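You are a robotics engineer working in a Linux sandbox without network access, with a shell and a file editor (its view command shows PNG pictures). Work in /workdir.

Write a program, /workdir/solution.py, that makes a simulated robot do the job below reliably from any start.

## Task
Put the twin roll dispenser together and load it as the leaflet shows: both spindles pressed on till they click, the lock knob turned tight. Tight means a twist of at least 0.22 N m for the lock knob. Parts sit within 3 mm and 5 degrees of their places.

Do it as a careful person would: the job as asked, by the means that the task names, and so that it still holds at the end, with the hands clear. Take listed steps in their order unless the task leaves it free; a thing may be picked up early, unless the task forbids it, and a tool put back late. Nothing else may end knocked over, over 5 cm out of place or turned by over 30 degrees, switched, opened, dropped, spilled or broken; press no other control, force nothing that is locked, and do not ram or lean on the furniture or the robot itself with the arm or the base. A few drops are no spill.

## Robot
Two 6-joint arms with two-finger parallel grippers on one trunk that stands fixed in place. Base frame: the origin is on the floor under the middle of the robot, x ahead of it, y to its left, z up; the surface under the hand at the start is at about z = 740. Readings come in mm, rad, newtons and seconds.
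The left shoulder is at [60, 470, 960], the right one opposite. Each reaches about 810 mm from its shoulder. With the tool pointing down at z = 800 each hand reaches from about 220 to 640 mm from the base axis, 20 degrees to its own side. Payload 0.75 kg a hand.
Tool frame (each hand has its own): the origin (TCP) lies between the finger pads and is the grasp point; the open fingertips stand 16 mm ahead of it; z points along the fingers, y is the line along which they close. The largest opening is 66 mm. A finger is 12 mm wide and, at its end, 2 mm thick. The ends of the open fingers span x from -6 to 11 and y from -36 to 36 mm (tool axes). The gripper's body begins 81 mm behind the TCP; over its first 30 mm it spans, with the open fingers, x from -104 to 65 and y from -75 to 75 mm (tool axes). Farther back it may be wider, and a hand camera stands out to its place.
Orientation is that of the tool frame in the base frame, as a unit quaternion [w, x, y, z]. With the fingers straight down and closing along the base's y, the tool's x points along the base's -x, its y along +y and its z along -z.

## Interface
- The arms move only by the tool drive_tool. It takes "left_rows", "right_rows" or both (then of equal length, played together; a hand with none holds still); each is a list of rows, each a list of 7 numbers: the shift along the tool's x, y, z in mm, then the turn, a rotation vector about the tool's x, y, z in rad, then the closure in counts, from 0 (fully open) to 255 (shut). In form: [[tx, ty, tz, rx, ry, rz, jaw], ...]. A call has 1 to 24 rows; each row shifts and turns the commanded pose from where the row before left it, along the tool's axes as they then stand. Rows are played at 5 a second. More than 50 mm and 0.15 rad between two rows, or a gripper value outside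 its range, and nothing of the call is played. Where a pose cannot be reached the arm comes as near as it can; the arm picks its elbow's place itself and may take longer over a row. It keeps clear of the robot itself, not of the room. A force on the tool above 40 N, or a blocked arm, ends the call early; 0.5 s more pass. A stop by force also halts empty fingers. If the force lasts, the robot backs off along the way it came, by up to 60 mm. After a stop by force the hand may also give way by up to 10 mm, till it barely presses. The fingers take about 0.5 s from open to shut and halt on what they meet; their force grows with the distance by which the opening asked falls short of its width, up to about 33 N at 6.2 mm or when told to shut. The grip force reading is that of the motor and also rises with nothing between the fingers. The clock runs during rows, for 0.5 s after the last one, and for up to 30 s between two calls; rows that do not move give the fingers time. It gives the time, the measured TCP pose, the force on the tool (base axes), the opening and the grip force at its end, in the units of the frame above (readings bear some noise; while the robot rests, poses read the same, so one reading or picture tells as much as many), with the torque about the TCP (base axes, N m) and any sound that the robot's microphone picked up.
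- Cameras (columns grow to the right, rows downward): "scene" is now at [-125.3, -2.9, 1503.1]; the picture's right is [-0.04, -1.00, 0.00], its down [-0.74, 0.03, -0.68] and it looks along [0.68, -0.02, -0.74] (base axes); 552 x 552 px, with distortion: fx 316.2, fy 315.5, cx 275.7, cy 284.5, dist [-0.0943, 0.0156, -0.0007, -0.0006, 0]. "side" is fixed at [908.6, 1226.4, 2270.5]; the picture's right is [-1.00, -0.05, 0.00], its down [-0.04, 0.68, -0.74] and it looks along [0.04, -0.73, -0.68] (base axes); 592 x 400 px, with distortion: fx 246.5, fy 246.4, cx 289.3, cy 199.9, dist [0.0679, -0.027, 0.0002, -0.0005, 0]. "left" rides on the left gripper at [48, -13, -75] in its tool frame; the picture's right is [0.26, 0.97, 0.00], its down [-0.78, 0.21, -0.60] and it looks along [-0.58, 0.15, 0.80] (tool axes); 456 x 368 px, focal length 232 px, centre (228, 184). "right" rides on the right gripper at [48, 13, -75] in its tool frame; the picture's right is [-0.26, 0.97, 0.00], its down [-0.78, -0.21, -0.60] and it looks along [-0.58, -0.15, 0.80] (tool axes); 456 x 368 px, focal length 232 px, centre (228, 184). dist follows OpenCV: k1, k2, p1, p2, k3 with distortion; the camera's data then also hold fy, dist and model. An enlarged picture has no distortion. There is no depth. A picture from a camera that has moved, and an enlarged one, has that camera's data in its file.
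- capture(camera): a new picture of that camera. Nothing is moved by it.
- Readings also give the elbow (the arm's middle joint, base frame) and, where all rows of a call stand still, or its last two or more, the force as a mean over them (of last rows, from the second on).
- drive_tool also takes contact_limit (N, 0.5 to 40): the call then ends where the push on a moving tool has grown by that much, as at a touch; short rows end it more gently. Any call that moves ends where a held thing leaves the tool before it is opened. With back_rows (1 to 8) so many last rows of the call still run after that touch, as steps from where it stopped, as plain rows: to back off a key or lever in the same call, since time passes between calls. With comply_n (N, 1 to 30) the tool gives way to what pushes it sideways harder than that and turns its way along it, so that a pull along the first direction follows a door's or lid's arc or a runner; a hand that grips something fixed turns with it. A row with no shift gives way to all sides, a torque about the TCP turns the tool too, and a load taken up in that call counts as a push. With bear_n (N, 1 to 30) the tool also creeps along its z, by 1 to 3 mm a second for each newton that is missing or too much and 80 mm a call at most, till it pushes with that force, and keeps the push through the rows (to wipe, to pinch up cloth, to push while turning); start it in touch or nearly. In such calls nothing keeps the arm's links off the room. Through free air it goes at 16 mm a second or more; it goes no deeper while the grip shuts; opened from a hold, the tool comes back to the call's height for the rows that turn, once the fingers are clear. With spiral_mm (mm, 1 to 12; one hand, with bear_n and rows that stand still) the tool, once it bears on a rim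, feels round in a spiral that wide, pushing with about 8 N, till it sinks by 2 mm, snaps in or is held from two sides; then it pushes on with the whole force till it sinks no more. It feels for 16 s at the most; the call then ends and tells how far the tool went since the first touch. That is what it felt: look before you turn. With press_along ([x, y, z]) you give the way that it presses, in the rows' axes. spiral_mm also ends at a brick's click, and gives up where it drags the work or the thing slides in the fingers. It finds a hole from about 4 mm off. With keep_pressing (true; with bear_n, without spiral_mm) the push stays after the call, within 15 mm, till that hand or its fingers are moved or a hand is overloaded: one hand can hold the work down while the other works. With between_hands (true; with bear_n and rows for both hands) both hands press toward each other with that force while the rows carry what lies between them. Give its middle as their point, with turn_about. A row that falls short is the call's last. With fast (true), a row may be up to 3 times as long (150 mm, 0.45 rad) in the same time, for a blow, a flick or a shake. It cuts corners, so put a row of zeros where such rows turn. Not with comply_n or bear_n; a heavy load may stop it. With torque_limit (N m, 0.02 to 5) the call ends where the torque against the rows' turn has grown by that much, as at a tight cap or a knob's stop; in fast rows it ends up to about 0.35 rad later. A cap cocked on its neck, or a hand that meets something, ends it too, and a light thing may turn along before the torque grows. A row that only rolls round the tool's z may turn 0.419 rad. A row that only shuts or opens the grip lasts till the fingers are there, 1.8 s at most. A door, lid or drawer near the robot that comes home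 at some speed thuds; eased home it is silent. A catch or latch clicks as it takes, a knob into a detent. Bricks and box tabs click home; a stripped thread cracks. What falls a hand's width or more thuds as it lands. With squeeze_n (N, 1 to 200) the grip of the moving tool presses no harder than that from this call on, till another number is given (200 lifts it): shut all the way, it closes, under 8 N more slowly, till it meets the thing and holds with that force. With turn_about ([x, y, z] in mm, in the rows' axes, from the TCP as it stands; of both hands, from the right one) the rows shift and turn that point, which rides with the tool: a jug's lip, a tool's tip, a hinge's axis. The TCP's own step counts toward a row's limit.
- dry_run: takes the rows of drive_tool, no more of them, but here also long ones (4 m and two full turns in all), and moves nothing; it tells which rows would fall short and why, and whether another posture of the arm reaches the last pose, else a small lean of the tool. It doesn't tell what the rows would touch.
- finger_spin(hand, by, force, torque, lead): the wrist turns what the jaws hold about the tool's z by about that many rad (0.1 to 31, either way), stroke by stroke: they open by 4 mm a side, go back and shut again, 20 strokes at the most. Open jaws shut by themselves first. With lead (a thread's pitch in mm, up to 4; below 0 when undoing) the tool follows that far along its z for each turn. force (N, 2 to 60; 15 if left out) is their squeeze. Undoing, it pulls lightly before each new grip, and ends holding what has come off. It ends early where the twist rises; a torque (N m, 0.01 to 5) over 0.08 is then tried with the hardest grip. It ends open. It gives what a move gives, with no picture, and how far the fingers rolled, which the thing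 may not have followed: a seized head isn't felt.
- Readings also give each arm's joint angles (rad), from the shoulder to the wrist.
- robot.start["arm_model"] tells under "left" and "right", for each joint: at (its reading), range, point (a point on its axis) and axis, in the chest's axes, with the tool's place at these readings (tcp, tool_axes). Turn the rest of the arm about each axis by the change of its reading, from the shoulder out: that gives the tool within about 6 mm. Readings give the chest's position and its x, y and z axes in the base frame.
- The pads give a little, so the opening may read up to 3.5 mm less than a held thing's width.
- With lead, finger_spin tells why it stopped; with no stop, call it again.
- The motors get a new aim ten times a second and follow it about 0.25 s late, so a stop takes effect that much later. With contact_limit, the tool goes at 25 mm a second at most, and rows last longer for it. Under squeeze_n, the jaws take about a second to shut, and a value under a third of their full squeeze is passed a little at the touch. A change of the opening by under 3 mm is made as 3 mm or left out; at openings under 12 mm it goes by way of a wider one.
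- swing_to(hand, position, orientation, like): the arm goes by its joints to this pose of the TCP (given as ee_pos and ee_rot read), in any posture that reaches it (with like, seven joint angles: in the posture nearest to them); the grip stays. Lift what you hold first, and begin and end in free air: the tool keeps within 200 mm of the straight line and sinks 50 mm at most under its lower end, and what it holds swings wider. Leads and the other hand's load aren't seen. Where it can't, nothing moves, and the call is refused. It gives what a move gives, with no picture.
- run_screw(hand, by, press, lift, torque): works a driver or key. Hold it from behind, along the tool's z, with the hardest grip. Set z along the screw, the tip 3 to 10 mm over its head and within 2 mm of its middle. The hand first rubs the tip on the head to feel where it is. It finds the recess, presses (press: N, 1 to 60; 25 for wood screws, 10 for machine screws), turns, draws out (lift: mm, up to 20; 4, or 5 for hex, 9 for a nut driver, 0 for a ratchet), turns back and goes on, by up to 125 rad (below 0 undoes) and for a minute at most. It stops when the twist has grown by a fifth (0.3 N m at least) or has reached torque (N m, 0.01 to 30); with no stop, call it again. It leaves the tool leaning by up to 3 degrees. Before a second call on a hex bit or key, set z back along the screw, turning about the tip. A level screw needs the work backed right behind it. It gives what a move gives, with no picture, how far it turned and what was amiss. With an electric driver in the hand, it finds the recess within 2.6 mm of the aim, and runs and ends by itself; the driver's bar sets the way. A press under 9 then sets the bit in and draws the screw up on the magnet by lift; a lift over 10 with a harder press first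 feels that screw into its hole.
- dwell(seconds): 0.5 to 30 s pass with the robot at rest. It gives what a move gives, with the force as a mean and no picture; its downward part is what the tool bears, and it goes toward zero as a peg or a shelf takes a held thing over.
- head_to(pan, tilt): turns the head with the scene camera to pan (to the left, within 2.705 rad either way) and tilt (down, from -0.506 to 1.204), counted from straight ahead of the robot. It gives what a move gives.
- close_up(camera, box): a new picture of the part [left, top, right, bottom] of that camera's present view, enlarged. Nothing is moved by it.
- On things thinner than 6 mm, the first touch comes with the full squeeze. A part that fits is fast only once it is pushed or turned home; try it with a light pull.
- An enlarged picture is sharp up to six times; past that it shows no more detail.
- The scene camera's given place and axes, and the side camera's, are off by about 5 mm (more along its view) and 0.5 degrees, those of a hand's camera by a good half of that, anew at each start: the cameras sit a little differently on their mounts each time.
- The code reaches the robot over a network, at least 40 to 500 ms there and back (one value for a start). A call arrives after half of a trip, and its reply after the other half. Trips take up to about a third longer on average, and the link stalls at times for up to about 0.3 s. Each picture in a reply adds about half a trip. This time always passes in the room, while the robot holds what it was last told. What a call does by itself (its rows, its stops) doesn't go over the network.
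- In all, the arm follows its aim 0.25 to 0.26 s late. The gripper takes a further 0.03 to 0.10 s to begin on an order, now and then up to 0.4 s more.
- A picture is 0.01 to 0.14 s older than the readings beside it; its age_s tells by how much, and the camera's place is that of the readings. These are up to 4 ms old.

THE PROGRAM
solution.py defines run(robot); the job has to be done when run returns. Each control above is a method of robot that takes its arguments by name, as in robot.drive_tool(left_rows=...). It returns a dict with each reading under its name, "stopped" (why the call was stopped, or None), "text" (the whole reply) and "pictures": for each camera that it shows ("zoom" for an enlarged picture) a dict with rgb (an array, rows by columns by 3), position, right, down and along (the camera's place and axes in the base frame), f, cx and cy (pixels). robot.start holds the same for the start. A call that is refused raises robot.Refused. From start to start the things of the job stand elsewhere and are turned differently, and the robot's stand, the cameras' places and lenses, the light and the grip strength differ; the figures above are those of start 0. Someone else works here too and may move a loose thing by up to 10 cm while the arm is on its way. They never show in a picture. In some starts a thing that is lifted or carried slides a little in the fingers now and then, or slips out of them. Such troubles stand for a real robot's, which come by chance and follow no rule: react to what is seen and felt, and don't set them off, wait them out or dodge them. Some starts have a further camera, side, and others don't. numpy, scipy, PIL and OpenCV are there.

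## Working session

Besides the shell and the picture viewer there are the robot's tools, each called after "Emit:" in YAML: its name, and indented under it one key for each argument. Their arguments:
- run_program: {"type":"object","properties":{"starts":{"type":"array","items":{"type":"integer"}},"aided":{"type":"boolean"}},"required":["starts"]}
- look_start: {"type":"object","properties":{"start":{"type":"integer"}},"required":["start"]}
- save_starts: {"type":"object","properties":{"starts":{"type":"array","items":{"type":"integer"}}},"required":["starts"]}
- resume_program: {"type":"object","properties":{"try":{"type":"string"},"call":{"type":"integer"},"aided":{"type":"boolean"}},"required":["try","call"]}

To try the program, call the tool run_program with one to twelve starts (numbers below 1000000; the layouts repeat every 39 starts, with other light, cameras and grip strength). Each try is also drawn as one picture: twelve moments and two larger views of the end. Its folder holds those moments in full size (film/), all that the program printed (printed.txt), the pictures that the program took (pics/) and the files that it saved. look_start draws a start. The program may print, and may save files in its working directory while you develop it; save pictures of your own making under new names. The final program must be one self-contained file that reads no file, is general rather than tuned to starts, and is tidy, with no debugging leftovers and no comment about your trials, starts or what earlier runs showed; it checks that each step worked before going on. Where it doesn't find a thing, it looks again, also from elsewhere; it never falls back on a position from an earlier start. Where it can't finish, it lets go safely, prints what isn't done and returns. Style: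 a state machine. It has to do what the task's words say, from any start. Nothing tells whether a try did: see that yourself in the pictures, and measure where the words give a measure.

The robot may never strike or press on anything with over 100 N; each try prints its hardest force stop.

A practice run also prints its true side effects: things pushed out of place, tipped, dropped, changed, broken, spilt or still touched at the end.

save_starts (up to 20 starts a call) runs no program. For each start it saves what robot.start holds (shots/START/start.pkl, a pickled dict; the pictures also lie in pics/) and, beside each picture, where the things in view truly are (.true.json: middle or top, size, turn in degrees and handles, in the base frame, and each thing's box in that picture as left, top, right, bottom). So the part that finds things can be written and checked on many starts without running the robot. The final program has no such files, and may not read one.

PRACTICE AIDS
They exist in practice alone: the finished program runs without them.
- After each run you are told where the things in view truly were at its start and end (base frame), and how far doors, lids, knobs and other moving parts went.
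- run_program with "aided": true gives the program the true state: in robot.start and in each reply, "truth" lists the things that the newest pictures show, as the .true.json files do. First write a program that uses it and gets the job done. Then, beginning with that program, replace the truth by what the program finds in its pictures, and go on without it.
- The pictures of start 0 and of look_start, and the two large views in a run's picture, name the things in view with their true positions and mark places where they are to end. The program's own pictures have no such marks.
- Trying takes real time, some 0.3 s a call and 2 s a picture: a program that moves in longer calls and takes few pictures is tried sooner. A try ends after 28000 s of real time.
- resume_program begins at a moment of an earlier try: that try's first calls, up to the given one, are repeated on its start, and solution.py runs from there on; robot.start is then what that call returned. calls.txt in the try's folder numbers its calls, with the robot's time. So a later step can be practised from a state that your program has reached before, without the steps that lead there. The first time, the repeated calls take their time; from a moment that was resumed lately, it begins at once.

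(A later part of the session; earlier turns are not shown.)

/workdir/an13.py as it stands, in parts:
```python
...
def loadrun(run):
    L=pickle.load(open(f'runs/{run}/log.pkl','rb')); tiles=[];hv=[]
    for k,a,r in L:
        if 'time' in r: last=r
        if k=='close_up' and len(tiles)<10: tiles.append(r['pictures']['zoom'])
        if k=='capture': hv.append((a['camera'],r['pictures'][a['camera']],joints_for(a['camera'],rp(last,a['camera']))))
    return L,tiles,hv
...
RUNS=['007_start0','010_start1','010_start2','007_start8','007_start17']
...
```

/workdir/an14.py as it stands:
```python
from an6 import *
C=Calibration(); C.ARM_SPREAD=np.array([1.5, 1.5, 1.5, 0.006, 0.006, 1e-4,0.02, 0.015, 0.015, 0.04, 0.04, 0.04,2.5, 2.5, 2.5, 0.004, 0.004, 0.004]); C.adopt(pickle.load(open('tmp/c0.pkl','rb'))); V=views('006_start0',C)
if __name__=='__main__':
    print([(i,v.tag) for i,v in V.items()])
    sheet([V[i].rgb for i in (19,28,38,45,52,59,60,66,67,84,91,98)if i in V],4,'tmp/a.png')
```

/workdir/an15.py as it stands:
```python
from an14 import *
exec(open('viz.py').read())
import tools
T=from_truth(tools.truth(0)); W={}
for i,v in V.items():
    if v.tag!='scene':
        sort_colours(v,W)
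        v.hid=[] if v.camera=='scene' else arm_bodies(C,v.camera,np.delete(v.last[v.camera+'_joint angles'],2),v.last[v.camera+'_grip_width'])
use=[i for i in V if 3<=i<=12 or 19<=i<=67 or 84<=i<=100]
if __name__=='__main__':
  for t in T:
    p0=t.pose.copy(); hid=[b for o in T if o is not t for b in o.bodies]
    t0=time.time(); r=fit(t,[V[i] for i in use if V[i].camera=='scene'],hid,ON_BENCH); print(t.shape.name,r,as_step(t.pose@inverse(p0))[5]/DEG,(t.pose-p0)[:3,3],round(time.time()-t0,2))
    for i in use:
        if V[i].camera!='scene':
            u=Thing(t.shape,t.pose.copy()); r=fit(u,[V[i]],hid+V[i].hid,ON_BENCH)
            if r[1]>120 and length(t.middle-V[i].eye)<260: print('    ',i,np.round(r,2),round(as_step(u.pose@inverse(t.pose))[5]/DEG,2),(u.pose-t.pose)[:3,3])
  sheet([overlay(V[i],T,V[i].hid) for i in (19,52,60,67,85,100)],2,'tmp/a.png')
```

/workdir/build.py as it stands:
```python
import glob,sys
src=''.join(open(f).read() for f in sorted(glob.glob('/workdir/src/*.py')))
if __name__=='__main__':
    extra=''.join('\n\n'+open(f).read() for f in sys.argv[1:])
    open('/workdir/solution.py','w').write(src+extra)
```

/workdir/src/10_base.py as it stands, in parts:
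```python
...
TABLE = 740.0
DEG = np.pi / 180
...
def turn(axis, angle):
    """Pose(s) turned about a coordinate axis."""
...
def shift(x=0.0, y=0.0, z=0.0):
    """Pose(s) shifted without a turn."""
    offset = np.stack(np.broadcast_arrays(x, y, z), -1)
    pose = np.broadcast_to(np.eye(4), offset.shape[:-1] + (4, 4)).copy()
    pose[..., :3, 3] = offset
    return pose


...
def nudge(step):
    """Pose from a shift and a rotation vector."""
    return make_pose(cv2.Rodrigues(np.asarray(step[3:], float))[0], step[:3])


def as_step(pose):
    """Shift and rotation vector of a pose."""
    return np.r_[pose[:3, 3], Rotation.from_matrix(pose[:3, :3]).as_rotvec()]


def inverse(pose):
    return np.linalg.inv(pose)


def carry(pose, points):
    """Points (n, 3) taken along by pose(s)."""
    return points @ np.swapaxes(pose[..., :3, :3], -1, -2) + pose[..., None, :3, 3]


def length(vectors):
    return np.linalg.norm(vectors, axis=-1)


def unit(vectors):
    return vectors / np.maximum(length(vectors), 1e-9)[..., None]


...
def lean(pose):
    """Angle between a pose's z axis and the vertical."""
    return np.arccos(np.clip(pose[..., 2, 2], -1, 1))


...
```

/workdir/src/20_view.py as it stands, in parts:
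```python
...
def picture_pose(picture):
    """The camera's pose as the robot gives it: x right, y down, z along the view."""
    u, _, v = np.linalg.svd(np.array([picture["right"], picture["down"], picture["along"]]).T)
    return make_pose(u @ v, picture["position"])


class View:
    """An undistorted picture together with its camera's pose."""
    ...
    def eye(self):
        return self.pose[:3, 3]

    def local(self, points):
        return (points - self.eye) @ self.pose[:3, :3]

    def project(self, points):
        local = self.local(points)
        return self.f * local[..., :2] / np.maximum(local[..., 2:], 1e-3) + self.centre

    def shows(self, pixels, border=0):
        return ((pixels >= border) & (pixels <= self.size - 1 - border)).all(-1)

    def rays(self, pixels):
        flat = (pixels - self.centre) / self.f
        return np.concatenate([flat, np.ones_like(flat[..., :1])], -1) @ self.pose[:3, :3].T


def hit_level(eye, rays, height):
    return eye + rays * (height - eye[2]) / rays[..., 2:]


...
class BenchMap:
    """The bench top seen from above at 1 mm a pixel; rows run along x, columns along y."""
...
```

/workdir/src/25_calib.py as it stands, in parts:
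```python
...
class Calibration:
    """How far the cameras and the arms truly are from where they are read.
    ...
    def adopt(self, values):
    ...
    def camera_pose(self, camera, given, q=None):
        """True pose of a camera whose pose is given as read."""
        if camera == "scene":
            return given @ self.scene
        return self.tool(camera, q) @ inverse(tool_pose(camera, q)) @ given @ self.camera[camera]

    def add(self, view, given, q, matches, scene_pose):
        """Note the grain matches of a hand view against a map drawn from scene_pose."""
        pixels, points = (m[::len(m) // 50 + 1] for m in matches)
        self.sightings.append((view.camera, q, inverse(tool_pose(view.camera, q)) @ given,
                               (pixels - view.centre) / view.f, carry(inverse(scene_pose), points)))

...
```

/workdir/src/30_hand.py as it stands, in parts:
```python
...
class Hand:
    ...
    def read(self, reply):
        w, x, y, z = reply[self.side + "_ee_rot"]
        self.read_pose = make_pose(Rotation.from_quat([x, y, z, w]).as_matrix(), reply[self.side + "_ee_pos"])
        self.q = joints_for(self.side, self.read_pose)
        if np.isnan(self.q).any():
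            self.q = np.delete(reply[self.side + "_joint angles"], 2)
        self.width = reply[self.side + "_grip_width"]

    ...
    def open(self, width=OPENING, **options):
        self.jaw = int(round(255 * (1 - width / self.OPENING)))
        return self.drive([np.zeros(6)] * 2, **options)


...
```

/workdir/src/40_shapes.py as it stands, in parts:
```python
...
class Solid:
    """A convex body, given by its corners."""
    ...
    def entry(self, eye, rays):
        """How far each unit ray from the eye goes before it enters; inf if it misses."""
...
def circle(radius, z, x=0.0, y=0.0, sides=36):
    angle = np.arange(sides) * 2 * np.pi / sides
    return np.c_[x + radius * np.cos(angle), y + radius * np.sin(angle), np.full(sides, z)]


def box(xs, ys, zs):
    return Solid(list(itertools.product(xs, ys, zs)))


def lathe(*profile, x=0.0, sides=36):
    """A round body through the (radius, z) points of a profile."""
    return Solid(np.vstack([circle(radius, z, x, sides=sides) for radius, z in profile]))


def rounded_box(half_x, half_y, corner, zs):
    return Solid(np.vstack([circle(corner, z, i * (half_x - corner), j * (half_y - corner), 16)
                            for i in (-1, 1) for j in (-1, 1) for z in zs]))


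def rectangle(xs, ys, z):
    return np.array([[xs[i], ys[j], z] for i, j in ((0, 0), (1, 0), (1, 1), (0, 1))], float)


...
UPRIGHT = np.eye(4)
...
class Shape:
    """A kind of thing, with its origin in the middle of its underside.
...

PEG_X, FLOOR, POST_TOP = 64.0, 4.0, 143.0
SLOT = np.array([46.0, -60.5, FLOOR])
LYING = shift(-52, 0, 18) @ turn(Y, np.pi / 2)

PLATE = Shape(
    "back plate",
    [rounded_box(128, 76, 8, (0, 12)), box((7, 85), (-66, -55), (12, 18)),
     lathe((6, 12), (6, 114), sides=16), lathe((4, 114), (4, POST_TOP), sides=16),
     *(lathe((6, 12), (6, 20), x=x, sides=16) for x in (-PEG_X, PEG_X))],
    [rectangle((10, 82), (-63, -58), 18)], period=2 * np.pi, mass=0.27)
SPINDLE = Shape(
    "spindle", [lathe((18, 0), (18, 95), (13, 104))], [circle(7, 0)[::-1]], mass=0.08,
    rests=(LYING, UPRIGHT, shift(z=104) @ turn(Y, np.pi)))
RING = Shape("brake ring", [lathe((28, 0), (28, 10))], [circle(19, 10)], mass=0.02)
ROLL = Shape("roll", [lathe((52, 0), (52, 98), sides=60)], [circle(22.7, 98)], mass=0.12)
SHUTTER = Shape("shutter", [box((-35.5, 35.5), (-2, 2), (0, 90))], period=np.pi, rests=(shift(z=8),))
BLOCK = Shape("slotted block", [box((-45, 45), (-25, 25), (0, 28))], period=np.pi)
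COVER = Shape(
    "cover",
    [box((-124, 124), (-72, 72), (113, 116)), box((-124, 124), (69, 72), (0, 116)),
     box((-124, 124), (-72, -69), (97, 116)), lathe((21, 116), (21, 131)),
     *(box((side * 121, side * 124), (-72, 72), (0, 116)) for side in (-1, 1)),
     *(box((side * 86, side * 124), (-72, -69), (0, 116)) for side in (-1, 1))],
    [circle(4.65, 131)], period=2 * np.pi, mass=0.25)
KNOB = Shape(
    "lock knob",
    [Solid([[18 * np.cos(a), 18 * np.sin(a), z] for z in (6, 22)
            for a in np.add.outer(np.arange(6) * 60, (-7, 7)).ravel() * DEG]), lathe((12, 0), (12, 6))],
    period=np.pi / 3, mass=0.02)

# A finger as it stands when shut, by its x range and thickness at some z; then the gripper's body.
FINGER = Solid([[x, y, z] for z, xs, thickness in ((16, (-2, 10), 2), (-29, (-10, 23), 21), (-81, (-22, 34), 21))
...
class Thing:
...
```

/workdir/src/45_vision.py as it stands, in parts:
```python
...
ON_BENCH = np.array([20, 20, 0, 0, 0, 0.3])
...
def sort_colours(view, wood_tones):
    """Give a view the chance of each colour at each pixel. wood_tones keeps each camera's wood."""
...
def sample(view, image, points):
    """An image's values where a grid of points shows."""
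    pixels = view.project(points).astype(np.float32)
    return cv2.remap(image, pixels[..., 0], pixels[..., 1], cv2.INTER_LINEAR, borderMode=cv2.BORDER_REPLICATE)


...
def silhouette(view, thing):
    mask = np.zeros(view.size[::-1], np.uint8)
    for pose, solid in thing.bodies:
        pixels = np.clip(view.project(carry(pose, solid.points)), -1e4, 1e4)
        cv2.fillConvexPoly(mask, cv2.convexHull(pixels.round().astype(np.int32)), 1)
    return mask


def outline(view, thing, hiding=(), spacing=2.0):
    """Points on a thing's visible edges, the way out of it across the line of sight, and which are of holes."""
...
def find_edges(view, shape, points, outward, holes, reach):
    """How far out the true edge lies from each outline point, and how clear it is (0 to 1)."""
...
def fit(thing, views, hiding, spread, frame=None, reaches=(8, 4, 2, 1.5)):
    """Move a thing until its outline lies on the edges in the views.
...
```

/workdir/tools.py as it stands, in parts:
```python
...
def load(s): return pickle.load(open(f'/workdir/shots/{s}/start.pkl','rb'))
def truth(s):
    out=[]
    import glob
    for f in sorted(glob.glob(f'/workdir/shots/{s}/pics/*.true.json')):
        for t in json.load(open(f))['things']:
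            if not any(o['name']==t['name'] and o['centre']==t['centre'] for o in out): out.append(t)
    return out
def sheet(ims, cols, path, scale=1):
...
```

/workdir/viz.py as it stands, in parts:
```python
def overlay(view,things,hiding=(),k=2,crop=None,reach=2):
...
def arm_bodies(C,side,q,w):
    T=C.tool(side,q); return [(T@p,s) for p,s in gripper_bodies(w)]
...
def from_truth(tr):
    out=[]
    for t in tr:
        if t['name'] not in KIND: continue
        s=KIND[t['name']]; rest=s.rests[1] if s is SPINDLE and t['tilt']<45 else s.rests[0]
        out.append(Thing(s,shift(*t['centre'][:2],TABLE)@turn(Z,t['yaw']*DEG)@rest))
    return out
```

View /workdir/tmp/a.png

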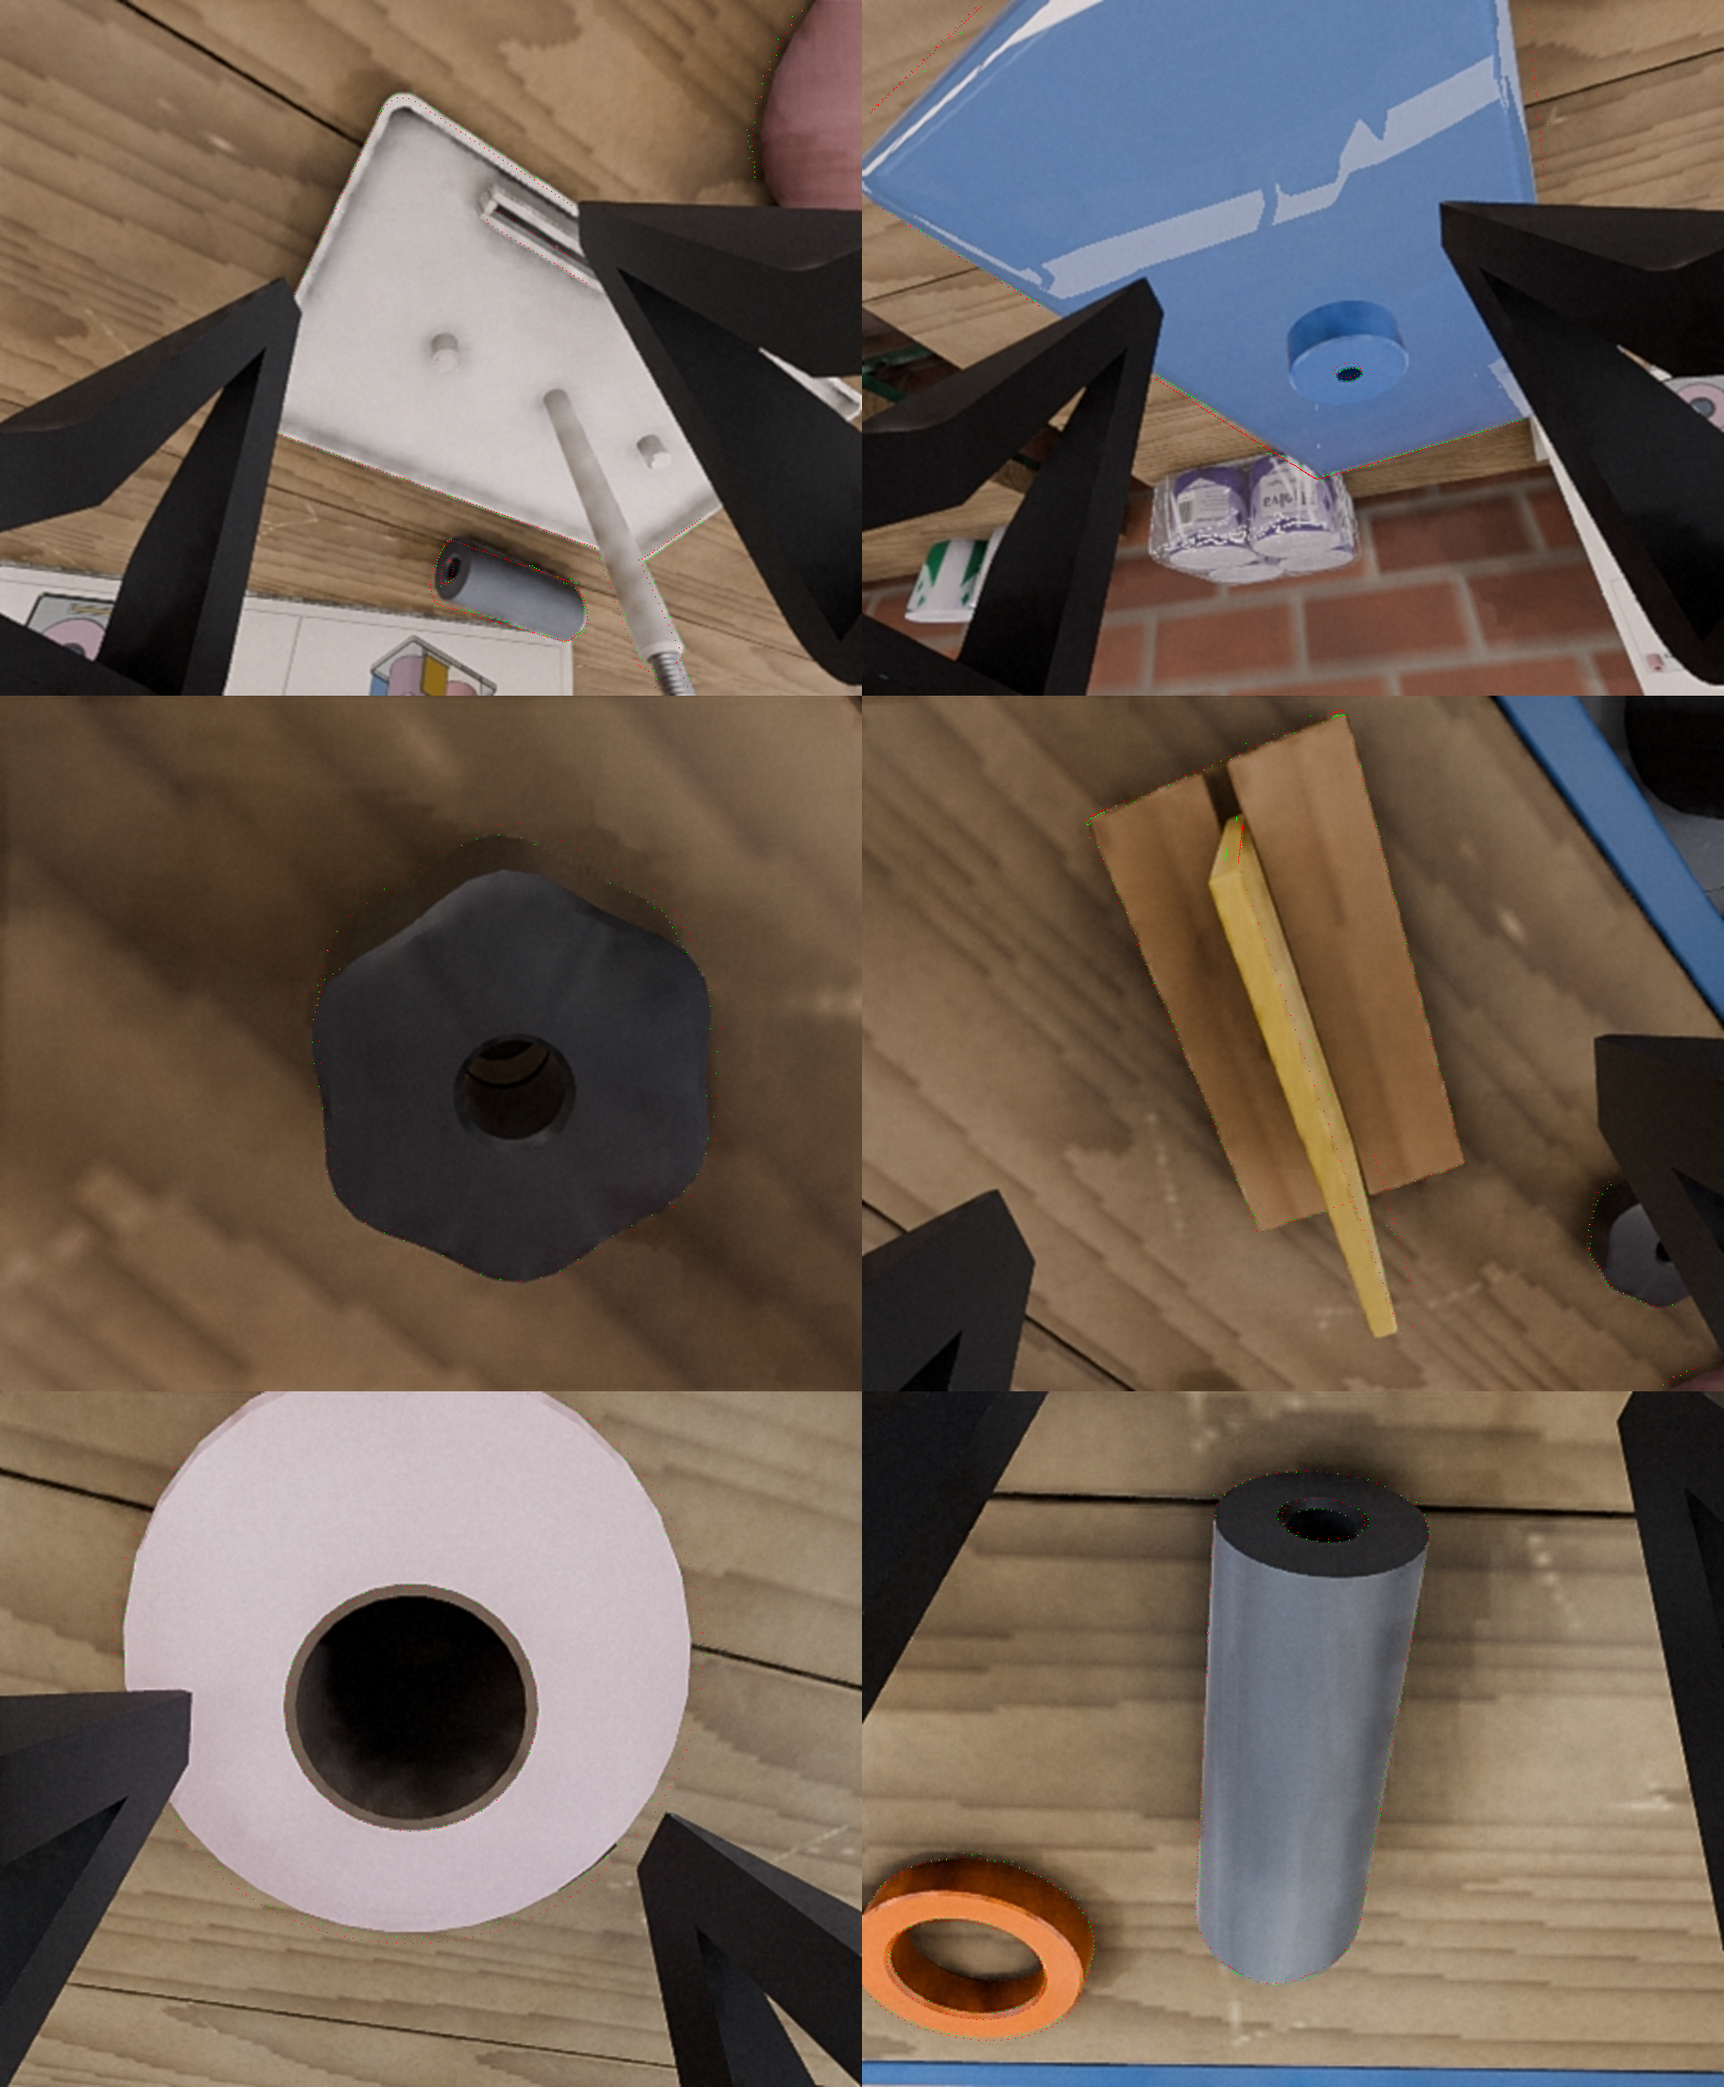

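```bash
cd /workdir && cat > an16.py <<'EOF'
import an15, an13, pickle, sys, tools
from an15 import *
from an13 import loadrun, RUNS
def getsets():
    sets=[(T,[V[i] for i in use])]
    for run in RUNS:
        L,tiles,hv=loadrun(run); C=Calibration(); C.adopt(pickle.load(open(f'tmp/cal_{run}.pkl','rb'))); W={}; vs=[]
        for p in tiles: v=sort_colours(View('scene',p,C.camera_pose('scene',picture_pose(p))),W); v.hid=[]; vs.append(v)
        for s,p,q in hv: v=sort_colours(View(s,p,C.camera_pose(s,picture_pose(p),q)),W); v.hid=arm_bodies(C,s,q,66); vs.append(v)
        sets.append((from_truth(tools.truth(int(run.split('start')[1]))),vs))
    for TT,vs in sets:
        for v in vs: v.colours={k:c.astype(np.float16) for k,c in v.colours.items() if k!='wood'}
    return sets
def sd(poly,u):
    e=np.roll(poly,-1,0)-poly; n=unit(np.c_[e[:,1],-e[:,0]]); n*=np.sign(((poly-poly.mean(0))*n).sum(1))[:,None]
    return (u@n.T-(poly*n).sum(1)).max(1)
def dims(kind,make,p0,sets):
    names=list(p0); p=np.array([p0[k] for k in names],float)
    inst=[(t,TT,vs) for TT,vs in sets for t in TT if t.shape is kind]
    for it,reach in enumerate((12,5,3,2)):
        so,ho=make(**dict(zip(names,p))); kind.solids=[Solid(s) for s in so]; kind.holes=ho; obs=[]
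        for k,(t,TT,vs) in enumerate(inst):
            hid=[b for o in TT if o is not t for b in o.bodies]
            for v in vs:
                if v.camera!='scene' and length(t.middle-v.eye)>380: continue
                P,n,h=outline(v,t,hid+v.hid,3.)
                if len(P)<10: continue
                keep=v.colours[kind]; v.colours[kind]=keep.astype(np.float32); off,cl,no=find_edges(v,kind,P,n,h,reach); v.colours[kind]=keep
                u0=v.project(P); u=v.project(P+n*off[:,None]); sc=v.local(P)[:,2]/v.f
                if (v.local(t.points)[:,2]<5).any(): continue
                polys=[cv2.convexHull(np.float32(v.project(carry(t.pose,s))))[:,0] for s in so+ho]
                w=np.argmin([abs(sd(q,u0))+1e3*(h!=(j>=len(so))) for j,q in enumerate(polys)],0)
                for j in set(w):
                    m=(w==j)&(cl>.4)
                    if m.any(): obs.append((k,v,j,u[m],sc[m],no[m],cv2.convexHull(np.float32(v.project(carry(t.pose,(so+ho)[j]))),returnPoints=False)[:,0]))
        def poses(x): return [shift(*t.middle)@nudge([*d[:2],0,0,0,d[2]/100])@shift(*-t.middle)@t.pose for (t,_,_),d in zip(inst,x[len(p):].reshape(-1,3))]
        def res(x):
            so,ho=make(**dict(zip(names,x))); S=so+ho; Ps=poses(x)
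            return np.concatenate([sd(v.project(carry(Ps[k],S[j][ix])),u)*sc/no for k,v,j,u,sc,no,ix in obs]+[(x[:len(p)]-list(p0.values()))/2,x[len(p):]/20])
        r=least_squares(res,np.r_[p,np.zeros(3*len(inst))],loss='cauchy',f_scale=max(1,reach/2),max_nfev=6,diff_step=None)
        for (t,_,_),P in zip(inst,poses(r.x)): t.pose=P
        p=r.x[:len(p)]
    print(kind.name,len(r.fun),np.median(abs(r.fun)).round(2),{k:round(float(x),2) for k,x in zip(names,p)},flush=True)
B=lambda xs,ys,zs:np.array(list(itertools.product(xs,ys,zs)),float)
La=lambda *pr,x=0,s=36:np.vstack([circle(r,z,x,sides=s) for r,z in pr])
def plate(hx,hy,bx,by,h,c,pr,pz,tr,tz,sx0,sx1,sy0,sy1,sz):
    return [np.vstack([circle(c,z,i*(a-c),j*(b-c),16) for i in(-1,1) for j in(-1,1) for z,a,b in((0,bx,by),(h,hx,hy))]),B((7,85),(sy0-3,sy1+3),(12,sz)),La((pr,12),(pr,pz),s=16),La((tr,pz),(tr,tz),s=16)],[rectangle((sx0,sx1),(sy0,sy1),sz)]
def cover(hx,hy,tx,ty,h,wx,wh,br,bz,hr):
    sl=lambda xs,ys,z0=0:np.array([[x*(hx+(tx-hx)*z/h)/124,y*(hy+(ty-hy)*z/h)/72,z] for x in xs for y in ys for z in(z0,h)])
    return [sl((-124,124),(-72,72),h-3),sl((-124,124),(69,72)),sl((-124,124),(-72,-69),wh),La((br,h),(br,bz)),*(sl((s*121,s*124),(-72,72)) for s in(-1,1)),*(sl((s*wx,s*124),(-72,-69)) for s in(-1,1))],[circle(hr,bz)]
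def knob(r,r0,z0,h): return [np.array([[q*np.cos(a),q*np.sin(a),z] for z,q in((z0,r0),(h,r)) for a in np.add.outer(np.arange(6)*60,(-7,7)).ravel()*DEG])],[]
if __name__=='__main__':
    sets=getsets()
    for TT,vs in sets:
        for t in TT:
            sv=[v for v in vs if v.camera=='scene']
            for v in sv: v.k=v.colours[t.shape]; v.colours[t.shape]=v.k.astype(np.float32)
            fit(t,sv,[b for o in TT if o is not t for b in o.bodies],ON_BENCH,reaches=(14,8,4,2))
            for v in sv: v.colours[t.shape]=v.k
    dims(COVER,cover,dict(hx=124,hy=72,tx=123,ty=71,h=115,wx=86,wh=97,br=21,bz=131,hr=4.65),sets)
    dims(PLATE,plate,dict(hx=128,hy=76,bx=128,by=76,h=12,c=8,pr=6,pz=114,tr=4,tz=143,sx0=10,sx1=82,sy0=-63,sy1=-58,sz=18),sets)
    dims(KNOB,knob,dict(r=18,r0=18,z0=3,h=22),sets)
    dims(RING,lambda r,h,ri:([La((r,0),(r,h))],[circle(ri,h)]),dict(r=28,h=10,ri=19),sets)
    dims(ROLL,lambda r,h,ri:([La((r,0),(r,h),s=60)],[circle(ri,h)]),dict(r=52,h=98,ri=22.7),sets)
    dims(SPINDLE,lambda r,z1,rt,h,ri:([La((r,0),(r,z1),(rt,h))],[circle(ri,0)[::-1]]),dict(r=18,z1=95,rt=13,h=104,ri=7),sets)
EOF
time python3 an16.py
```

```text
cover 15956 0.85 {'hx': 121.72, 'hy': 71.31, 'tx': 122.51, 'ty': 70.83, 'h': 114.57, 'wx': 82.83, 'wh': 95.09, 'br': 21.0, 'bz': 131.17, 'hr': 4.49}
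back plate 13216 0.49 {'hx': 128.01, 'hy': 75.94, 'bx': 126.94, 'by': 74.41, 'h': 13.9, 'c': 6.56, 'pr': 6.12, 'pz': 113.34, 'tr': 3.82, 'tz': 142.37, 'sx0': 10.07, 'sx1': 81.95, 'sy0': -63.76, 'sy1': -59.21, 'sz': 17.62}
lock knob 1292 0.4 {'r': 17.87, 'r0': 17.56, 'z0': 8.08, 'h': 21.22}
brake ring 5766 0.49 {'r': 27.91, 'h': 9.14, 'ri': 18.62}
roll 11704 1.32 {'r': 51.66, 'h': 94.78, 'ri': 22.41}
spindle 5203 0.53 {'r': 18.13, 'z1': 95.47, 'rt': 12.87, 'h': 104.04, 'ri': 7.35}
real	1m19.522s
user	1m27.671s
sys	0m2.370s
```

```bash
cd /workdir && cat > an17.py <<'EOF'
from an16 import *
ims=[]
so,ho=cover(122,70.5,122,70.5,114.5,83,95,21,131,4.5); COVER.solids=[Solid(s) for s in so]
for run in ('010_start1','010_start2'):
    L,tiles,hv=loadrun(run); C=Calibration(); C.adopt(pickle.load(open(f'tmp/cal_{run}.pkl','rb'))); W={}
    vs=[sort_colours(View('scene',p,C.camera_pose('scene',picture_pose(p))),W) for p in tiles]
    TT=from_truth(tools.truth(int(run.split('start')[1]))); t=[t for t in TT if t.shape is COVER][0]
    print(fit(t,vs,[b for o in TT if o is not t for b in o.bodies],ON_BENCH,reaches=(14,8,4,2)))
    v=max(vs,key=lambda v:v.shows(v.project(t.points)).mean()); ims.append(overlay(v,[t],k=2,crop=20)[:900,:900])
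    if run.endswith('1'):
        hs=[sort_colours(View(s,p,C.camera_pose(s,picture_pose(p),q)),W) for s,p,q in hv[10:]]
        ims+= [overlay(hs[i],[t],k=2) for i in (0,1)]
sheet(ims,2,'tmp/a.png')
EOF
python3 an17.py
```

```text
(0.7717709154259716, 3048.0)
(0.5747710773798306, 2420.0)
```

View /workdir/tmp/a.png

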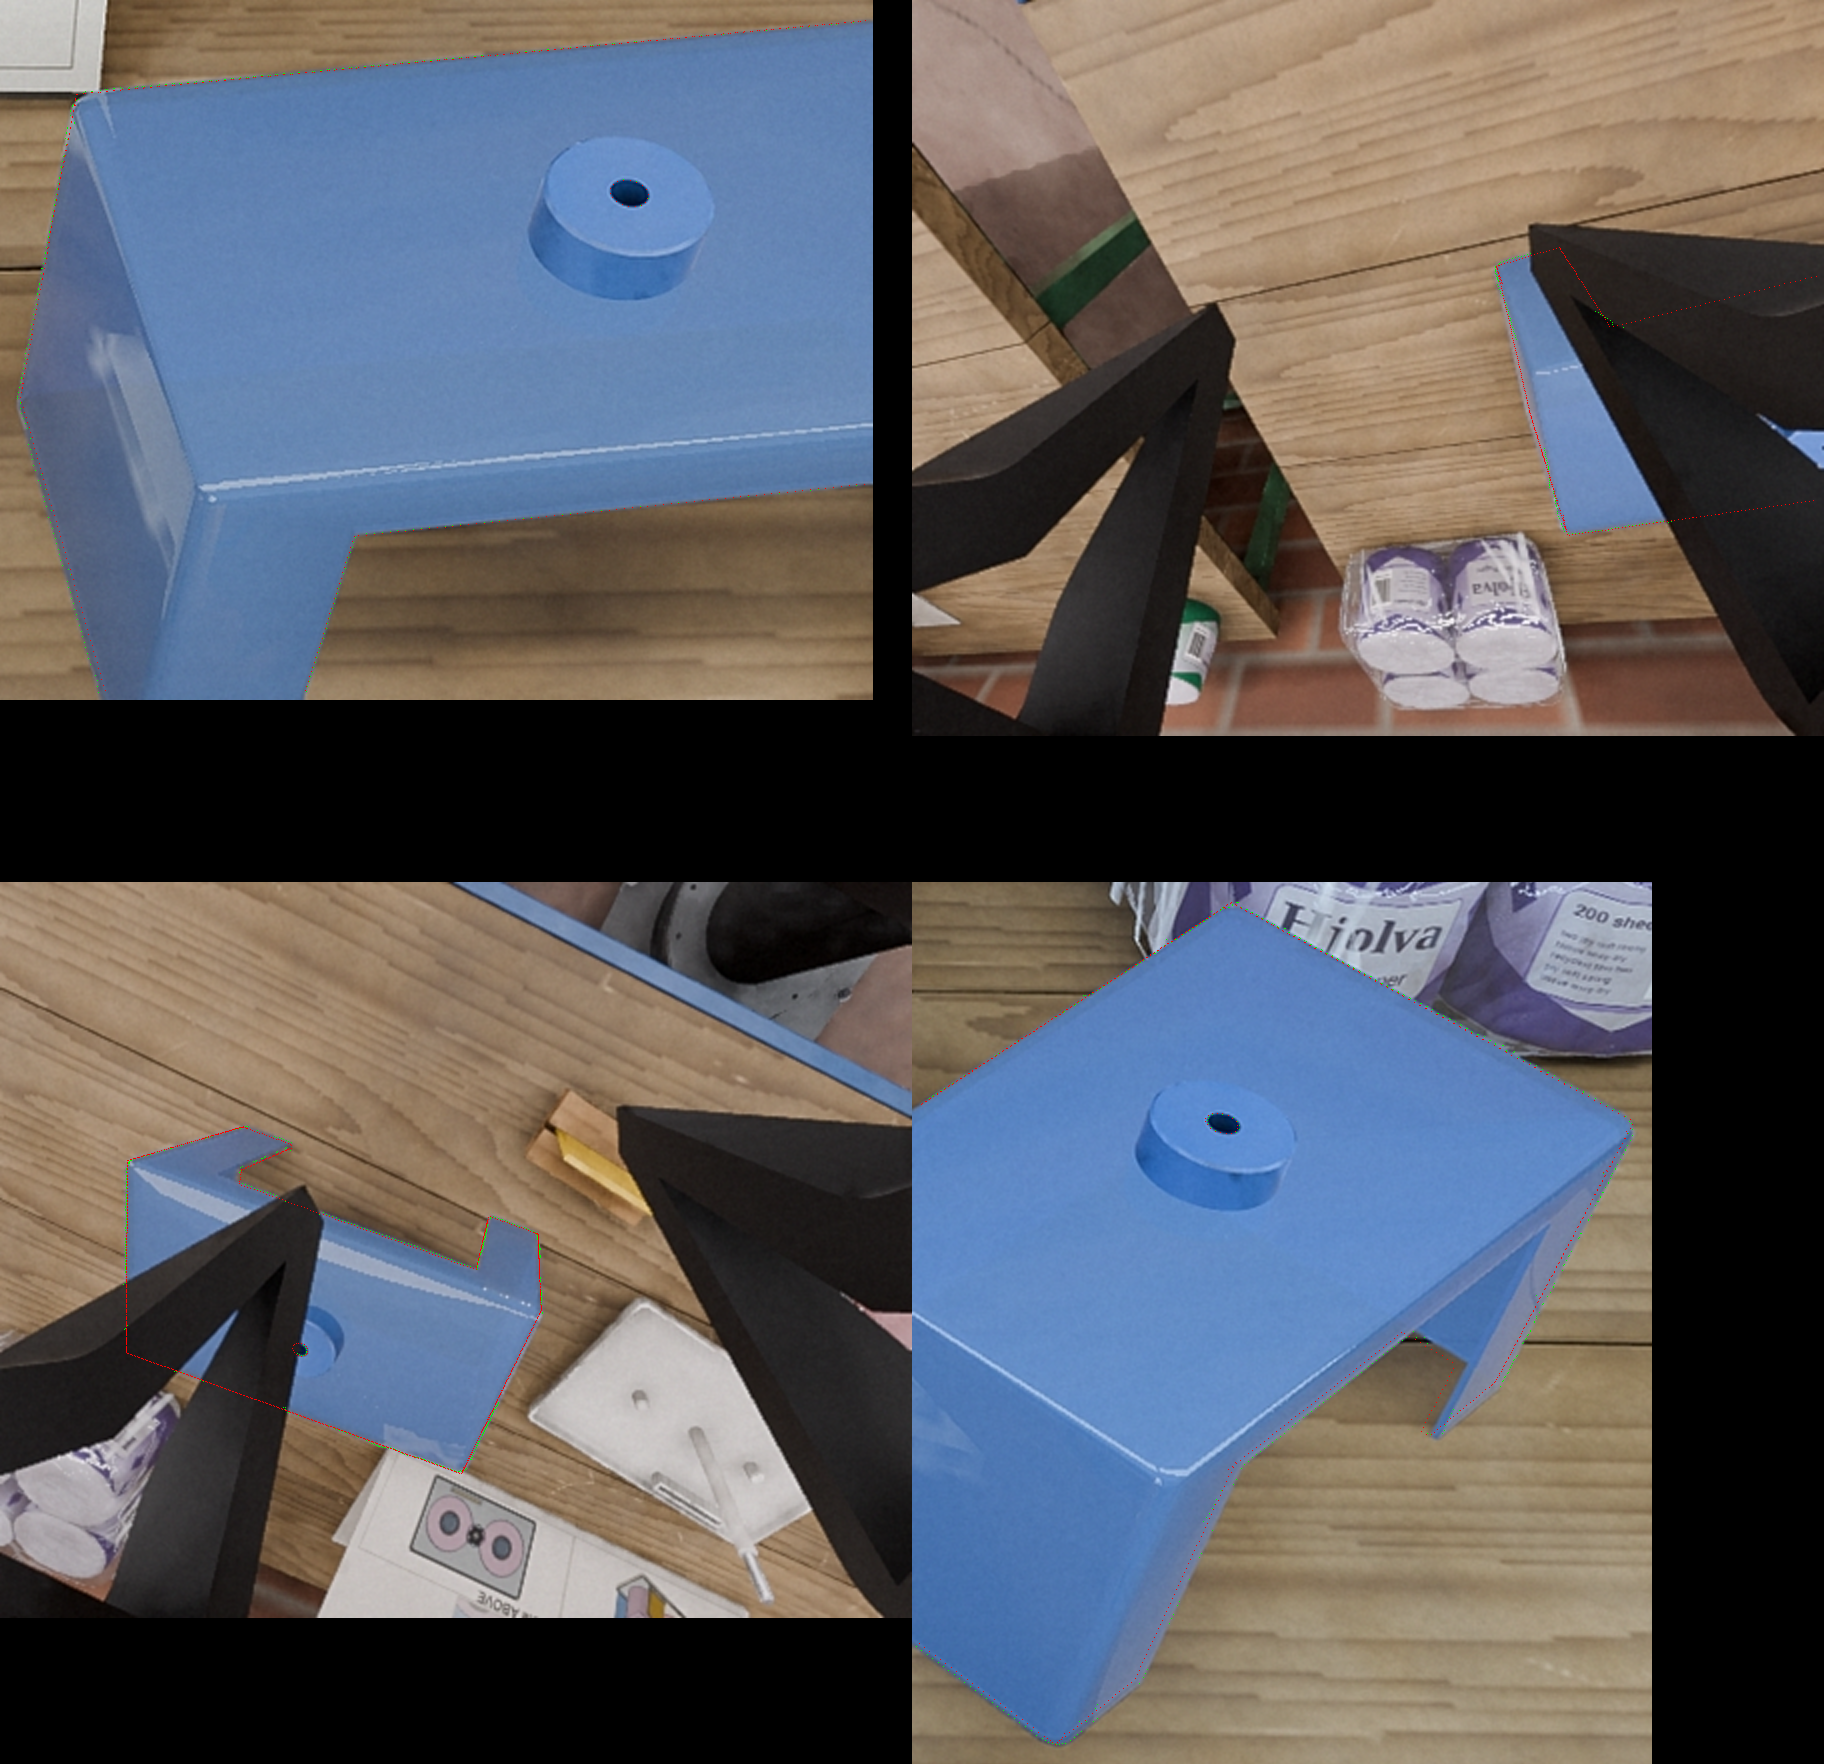

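```bash
cd /workdir && python3 - <<'EOF'
s=open('an16.py').read()
a=s.index("def cover("); b=s.index("def knob(")
s=s[:a]+'''def cover(hx,hy,c,e,h,wx,wh,br,bz,hr):
    def part(corners,z0): return np.vstack([circle(r,z,i*(hx-c),j*(hy-c),16) for i,j in corners for r,z in ((c,z0),(c,h-e),(c-e,h))])
    return [part([(1,1),(1,-1),(-1,1),(-1,-1)],wh),part([(1,1),(-1,1)],0),La((br,h),(br,bz)),*(part([(s,1),(s,-1)],0) for s in(-1,1)),*(B((s*wx,s*(hx-c)),(-hy,3-hy),(0,wh)) for s in(-1,1))],[circle(hr,bz)]
'''+s[b:]
s=s.replace("dict(hx=124,hy=72,tx=123,ty=71,h=115,wx=86,wh=97,br=21,bz=131,hr=4.65)","dict(hx=124,hy=72,c=6,e=2,h=115,wx=83,wh=95,br=21,bz=131,hr=4.5)")
a=s.index("    dims(KNOB")
s=s[:a]+"    dims(ROLL,lambda r,h,ri,hi,z0:([La((r,z0),(r,h),s=60)],[circle(ri,hi)]),dict(r=52,h=96,ri=22.5,hi=97,z0=0),sets)\n"
s=s.replace("def plate(hx,hy,bx,by,h,c,","def plate(hx,hy,bx,by,z1,h,c,").replace("((0,bx,by),(h,hx,hy))","((0,bx,by),(z1,hx,hy),(h,hx,hy))").replace("bx=128,by=76,h=12,c=8","bx=127,by=75,z1=2,h=14,c=7")
open('an16.py','w').write(s)
EOF
time python3 an16.py
```

```text
cover 14477 0.37 {'hx': 124.08, 'hy': 72.22, 'c': 6.78, 'e': 2.09, 'h': 114.75, 'wx': 82.1, 'wh': 96.69, 'br': 21.0, 'bz': 130.9, 'hr': 4.49}
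back plate 13265 0.43 {'hx': 128.07, 'hy': 75.94, 'bx': 126.26, 'by': 74.07, 'z1': 3.09, 'h': 13.68, 'c': 6.99, 'pr': 6.07, 'pz': 113.84, 'tr': 3.71, 'tz': 142.79, 'sx0': 10.05, 'sx1': 81.99, 'sy0': -63.78, 'sy1': -59.23, 'sz': 17.3}
roll 12132 0.71 {'r': 51.91, 'h': 94.45, 'ri': 22.61, 'hi': 98.27, 'z0': 4.39}
real	0m56.242s
user	0m59.898s
sys	0m1.845s
```

```bash
cd /workdir && python3 - <<'EOF'
s=open('src/40_shapes.py').read()
a=s.index("def rounded_box("); b=s.index("def rectangle(")
s=s[:a]+'''def rounded(half_x, half_y, *profile, xs=(-1, 1), ys=(-1, 1)):
    """A body over some corners of a rectangle, rounded off by the (radius, z) points of a profile."""
    return Solid(np.vstack([circle(radius, z, i * half_x, j * half_y, 16)
                            for i in xs for j in ys for radius, z in profile]))


'''+s[b:]
a=s.index("PEG_X, FLOOR"); b=s.index("# A finger as it")
s=s[:a]+'''PEG_X, FLOOR, POST_TOP = 64.0, 4.0, 143.0
SLOT = np.array([46.0, -61.3, FLOOR])
LYING = shift(-52, 0, 18) @ turn(Y, np.pi / 2)
COVER_WALL = ((7, 0), (7, 113), (5, 115))

PLATE = Shape(
    "back plate",
    [rounded(121, 69, (5.2, 0), (7, 3), (7, 13.7)), box((7, 85), (-67, -56), (13, 17.6)),
     lathe((6, 13), (6, 114), sides=16), lathe((3.8, 114), (3.8, POST_TOP), sides=16),
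     *(lathe((6, 13), (6, 20), x=x, sides=16) for x in (-PEG_X, PEG_X))],
    [rectangle((10, 82), (-63.8, -59.0), 17.6)], period=2 * np.pi, mass=0.27)
SPINDLE = Shape(
    "spindle", [lathe((18.1, 0), (18.1, 95.5), (13, 104))], [circle(7.3, 0)[::-1]], mass=0.08,
    rests=(LYING, UPRIGHT, shift(z=104) @ turn(Y, np.pi)))
RING = Shape("brake ring", [lathe((28, 0), (28, 9.3), (27, 10))], [circle(18.8, 9.3)], mass=0.02)
ROLL = Shape("roll", [lathe((23, 0), (52, 4), (52, 94.5), (23, 98), sides=48)], [circle(22.6, 98)], mass=0.12)
SHUTTER = Shape("shutter", [box((-35.5, 35.5), (-2, 2), (0, 90))], period=np.pi, rests=(shift(z=8),))
BLOCK = Shape("slotted block", [box((-45, 45), (-25, 25), (0, 28))], period=np.pi)
COVER = Shape(
    "cover",
    [rounded(117, 65, (7, 97), *COVER_WALL[1:]), rounded(117, 65, *COVER_WALL, ys=(1,)),
     *(rounded(117, 65, *COVER_WALL, xs=(side,)) for side in (-1, 1)),
     *(box((side * 82, side * 117), (-72, -69), (0, 97)) for side in (-1, 1)), lathe((21, 115), (21, 131))],
    [circle(4.5, 131)], period=2 * np.pi, mass=0.25)
KNOB = Shape(
    "lock knob",
    [Solid([[17.9 * np.cos(a), 17.9 * np.sin(a), z] for z in (8, 21.4)
            for a in np.add.outer(np.arange(6) * 60, (-7, 7)).ravel() * DEG]), lathe((11, 0), (11, 8))],
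    period=np.pi / 3, mass=0.02)

'''+s[b:]
open('src/40_shapes.py','w').write(s)
EOF
cat >> src/45_vision.py <<'EOF'


def likeness(views, thing, hiding):
    """How well colours and dark holes bear out a thing's outline: 1 at best, 0 for no sign of it."""
    marks = []
    for view in views:
        points, outward, holes = outline(view, thing, hiding)
        if len(points):
            pairs = points[:, None] + outward[:, None] * np.array([[-1.7], [2.2]])
            own = sample(view, view.colours[thing.shape], pairs)
            level = np.log(sample(view, view.rgb, pairs).mean(2) + 10)
            marks += [(own[:, 0] - own[:, 1])[~holes], np.clip(4 * (level[:, 0] - level[:, 1]), 0, 1)[holes]]
    return float(np.concatenate(marks).mean()) if marks else 0.0


def guesses(view, shape, seed):
    """For each way of resting, the poses near a seed point that the colours suit best."""
    size = shape.high - shape.low
    margin = np.clip(size[:2].max() / 14, 3, 10)
    steps = np.arange(-size[:2].max() / 3 - 8, size[:2].max() / 3 + 8, margin * 0.8)
    shifts = np.stack(np.meshgrid(steps, steps, [0]), -1).reshape(-1, 3)
    colour = cv2.GaussianBlur(view.colours[shape], (0, 0), 0.3 * margin * view.f / length(seed - view.eye))
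    for rest in shape.rests:
        period = shape.period if abs(rest[2, 2]) > 0.5 else 2 * np.pi
        middle = carry(rest, shape.middle[None])[0]
        place = hit_level(view.eye, seed - view.eye, TABLE + min(middle[2], 10 if shape is PLATE else 60))
        ranked = []
        for yaw in np.arange(0, period + 1e-3, 2.4 * margin / size.max()):
            thing = Thing(shape, shift(*place[:2], TABLE) @ turn(Z, yaw) @ rest)
            points, outward, holes = outline(view, thing, spacing=size.max() / 16)
            if (~holes).sum() > 8:
                inside, outside = (sample(view, colour, (points + side * margin * outward)[~holes] + shifts[:, None])
                                   for side in (-0.7, 0.7))
                scores = (inside - outside).mean(1)
                ranked.append((scores.max(), shift(*shifts[scores.argmax()]) @ thing.pose))
        if ranked:
            yield max(ranked, key=lambda entry: entry[0])[1]


def half_turn(thing):
    return Thing(thing.shape, shift(*thing.middle) @ turn(Z, np.pi) @ shift(*-thing.middle) @ thing.pose)


def two_ways(thing):
    """Whether a thing differs from itself turned by half on the bench."""
    return thing.shape.period > np.pi or 45 * DEG < lean(thing.pose) < 135 * DEG


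def find(view, shape, known, hiding):
    """Look in a view for one more thing of a shape, besides the known things; gives it or None."""
    hiding = hiding + [body for thing in known for body in thing.bodies]
    mask = np.uint8(view.colours[shape] > 0.5)
    for thing in known:
        if thing.shape is not PLATE:
            mask &= 1 - cv2.dilate(silhouette(view, thing), np.ones((5, 5), np.uint8))
    reach = length(shape.high - shape.low) / 2
    best, best_score = None, 0.5
    for _ in range(8):
        depth = cv2.distanceTransform(np.pad(mask, 1), cv2.DIST_L2, 3)[1:-1, 1:-1]
        row, column = np.unravel_index(depth.argmax(), depth.shape)
        if depth[row, column] < 2.5 or best_score > 0.68:
            break
        blob = np.zeros(np.add(mask.shape, 2), np.uint8)
        cv2.floodFill(mask, blob, (int(column), int(row)), 1, flags=cv2.FLOODFILL_MASK_ONLY)
        pixels = np.argwhere(blob[1:-1, 1:-1])[:, ::-1]
        ray = view.rays(np.array([column, row], float))
        span = reach * view.f * max(-ray[2], 0.2) / (view.eye[2] - TABLE)
        near = pixels[length(pixels - [column, row]) < 1.3 * span]
        mask[near[:, 1], near[:, 0]] = 0
        if ray[2] > -0.3 or len(near) < 0.05 * span ** 2:
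            continue
        for pose in guesses(view, shape, hit_level(view.eye, view.rays(near.mean(0)), TABLE)):
            guess = Thing(shape, pose)
            for thing in [guess, half_turn(guess)] if two_ways(guess) else [guess]:
                support, seen = fit(thing, [view], hiding, ON_BENCH, reaches=(reach / 10 + 3, 5, 3, 2))
                score = (support + likeness([view], thing, hiding)) / 2 * min(1, seen / (2.5 * reach))
                if score > best_score and not any(overlap(thing, other) for other in known):
                    best, best_score = thing, score
    if best: best.score=best_score
    return best


def overlap(one, other):
    """Whether two things on the bench would stand in each other."""
    if {one.shape, other.shape} == {SHUTTER, BLOCK}:
        return False
    hulls = [cv2.convexHull(np.float32(thing.points[:, :2])) for thing in (one, other)]
    return cv2.intersectConvexConvex(*hulls)[0] > 0.25 * min(map(cv2.contourArea, hulls))
EOF
cat > an18.py <<'EOF'
from an13 import *
import tools
exec(open('viz.py').read())
ims=[]
for run in RUNS:
    L,tiles,hv=loadrun(run); C=Calibration(); C.adopt(pickle.load(open(f'tmp/cal_{run}.pkl','rb')))
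    M=BenchMap([View('scene',p,C.camera_pose('scene',picture_pose(p))) for p in tiles]); v=sort_colours(M.view,{})
    TT=from_truth(tools.truth(int(run.split('start')[1]))); known=[]; out=[]; t0=time.time()
    for s in (COVER,ROLL,ROLL,SHUTTER,BLOCK,PLATE,SPINDLE,SPINDLE,RING,RING,KNOB):
        t=find(v,s,known,[])
        if t is None: out.append(s.name+' NONE'); continue
        known.append(t); u=min([u for u in TT if u.shape is s],key=lambda u:length(u.middle-t.middle))
        d=as_step(t.pose@inverse(u.pose))[5]; per=s.period or (2*np.pi if s is SPINDLE else 0); d=(d+per/2)%per-per/2 if per else 0
        out.append('%s %.2f %.0f %.0f'%(s.name[-5:],t.score,length((u.middle-t.middle)[:2]),d/DEG))
    print(run,round(time.time()-t0,1),' | '.join(out))
    c=v.colours; ims.append(np.uint8(255*np.clip(sum(c[k][...,None]*np.array(col) for k,col in {'wood':(.3,.2,.1),PLATE:(1,1,1),SPINDLE:(0,1,0),RING:(1,0,0),ROLL:(1,0,1),SHUTTER:(1,1,0),BLOCK:(1,.5,0),COVER:(0,0,1),KNOB:(0,1,1)}.items()),0,1))[::-1,::-1])
sheet(ims[1:],2,'tmp/a.png',.5)
EOF
python3 an18.py
```

```text
007_start0 5.4 cover 0.96 5 -0 | roll 0.90 0 0 | roll 0.83 2 0 | utter 0.64 8 0 | block 0.64 862 -64 | plate 0.87 3 -0 | indle 0.68 2 -0 | indle 0.62 2 -0 |  ring 0.92 1 0 |  ring 0.88 1 0 |  knob 0.76 4 -1
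010_start1 4.9 cover 0.91 5 -1 | roll 0.92 5 0 | roll 0.84 4 0 | utter 0.63 4 1 | block 0.51 804 -84 | plate 0.84 6 -1 | indle 0.63 5 -0 | spindle NONE |  ring 0.81 6 0 | brake ring NONE |  knob 0.79 5 1
010_start2 4.3 cover 0.88 2 0 | roll 0.89 3 0 | roll 0.92 2 0 | utter 0.63 4 1 | slotted block NONE | plate 0.87 2 -0 | indle 0.79 2 -0 | spindle NONE |  ring 0.89 2 0 |  ring 0.91 1 0 |  knob 0.77 1 1
007_start8 4.0 cover 1.00 2 -0 | roll 0.88 2 0 | roll 0.94 2 0 | utter 0.67 13 -2 | block 0.53 840 -0 | plate 0.87 2 0 | indle 0.75 3 -0 | indle 0.69 3 -0 |  ring 0.92 2 0 |  ring 0.90 3 0 |  knob 0.77 3 1
007_start17 6.3 cover 0.96 2 -0 | roll 0.89 3 0 | roll 0.83 3 0 | utter 0.64 6 1 | block 0.69 766 66 | plate 0.93 2 -0 | indle 0.64 3 0 | indle 0.64 3 -1 |  ring 0.93 2 0 |  ring 0.90 2 0 | lock knob NONE
```

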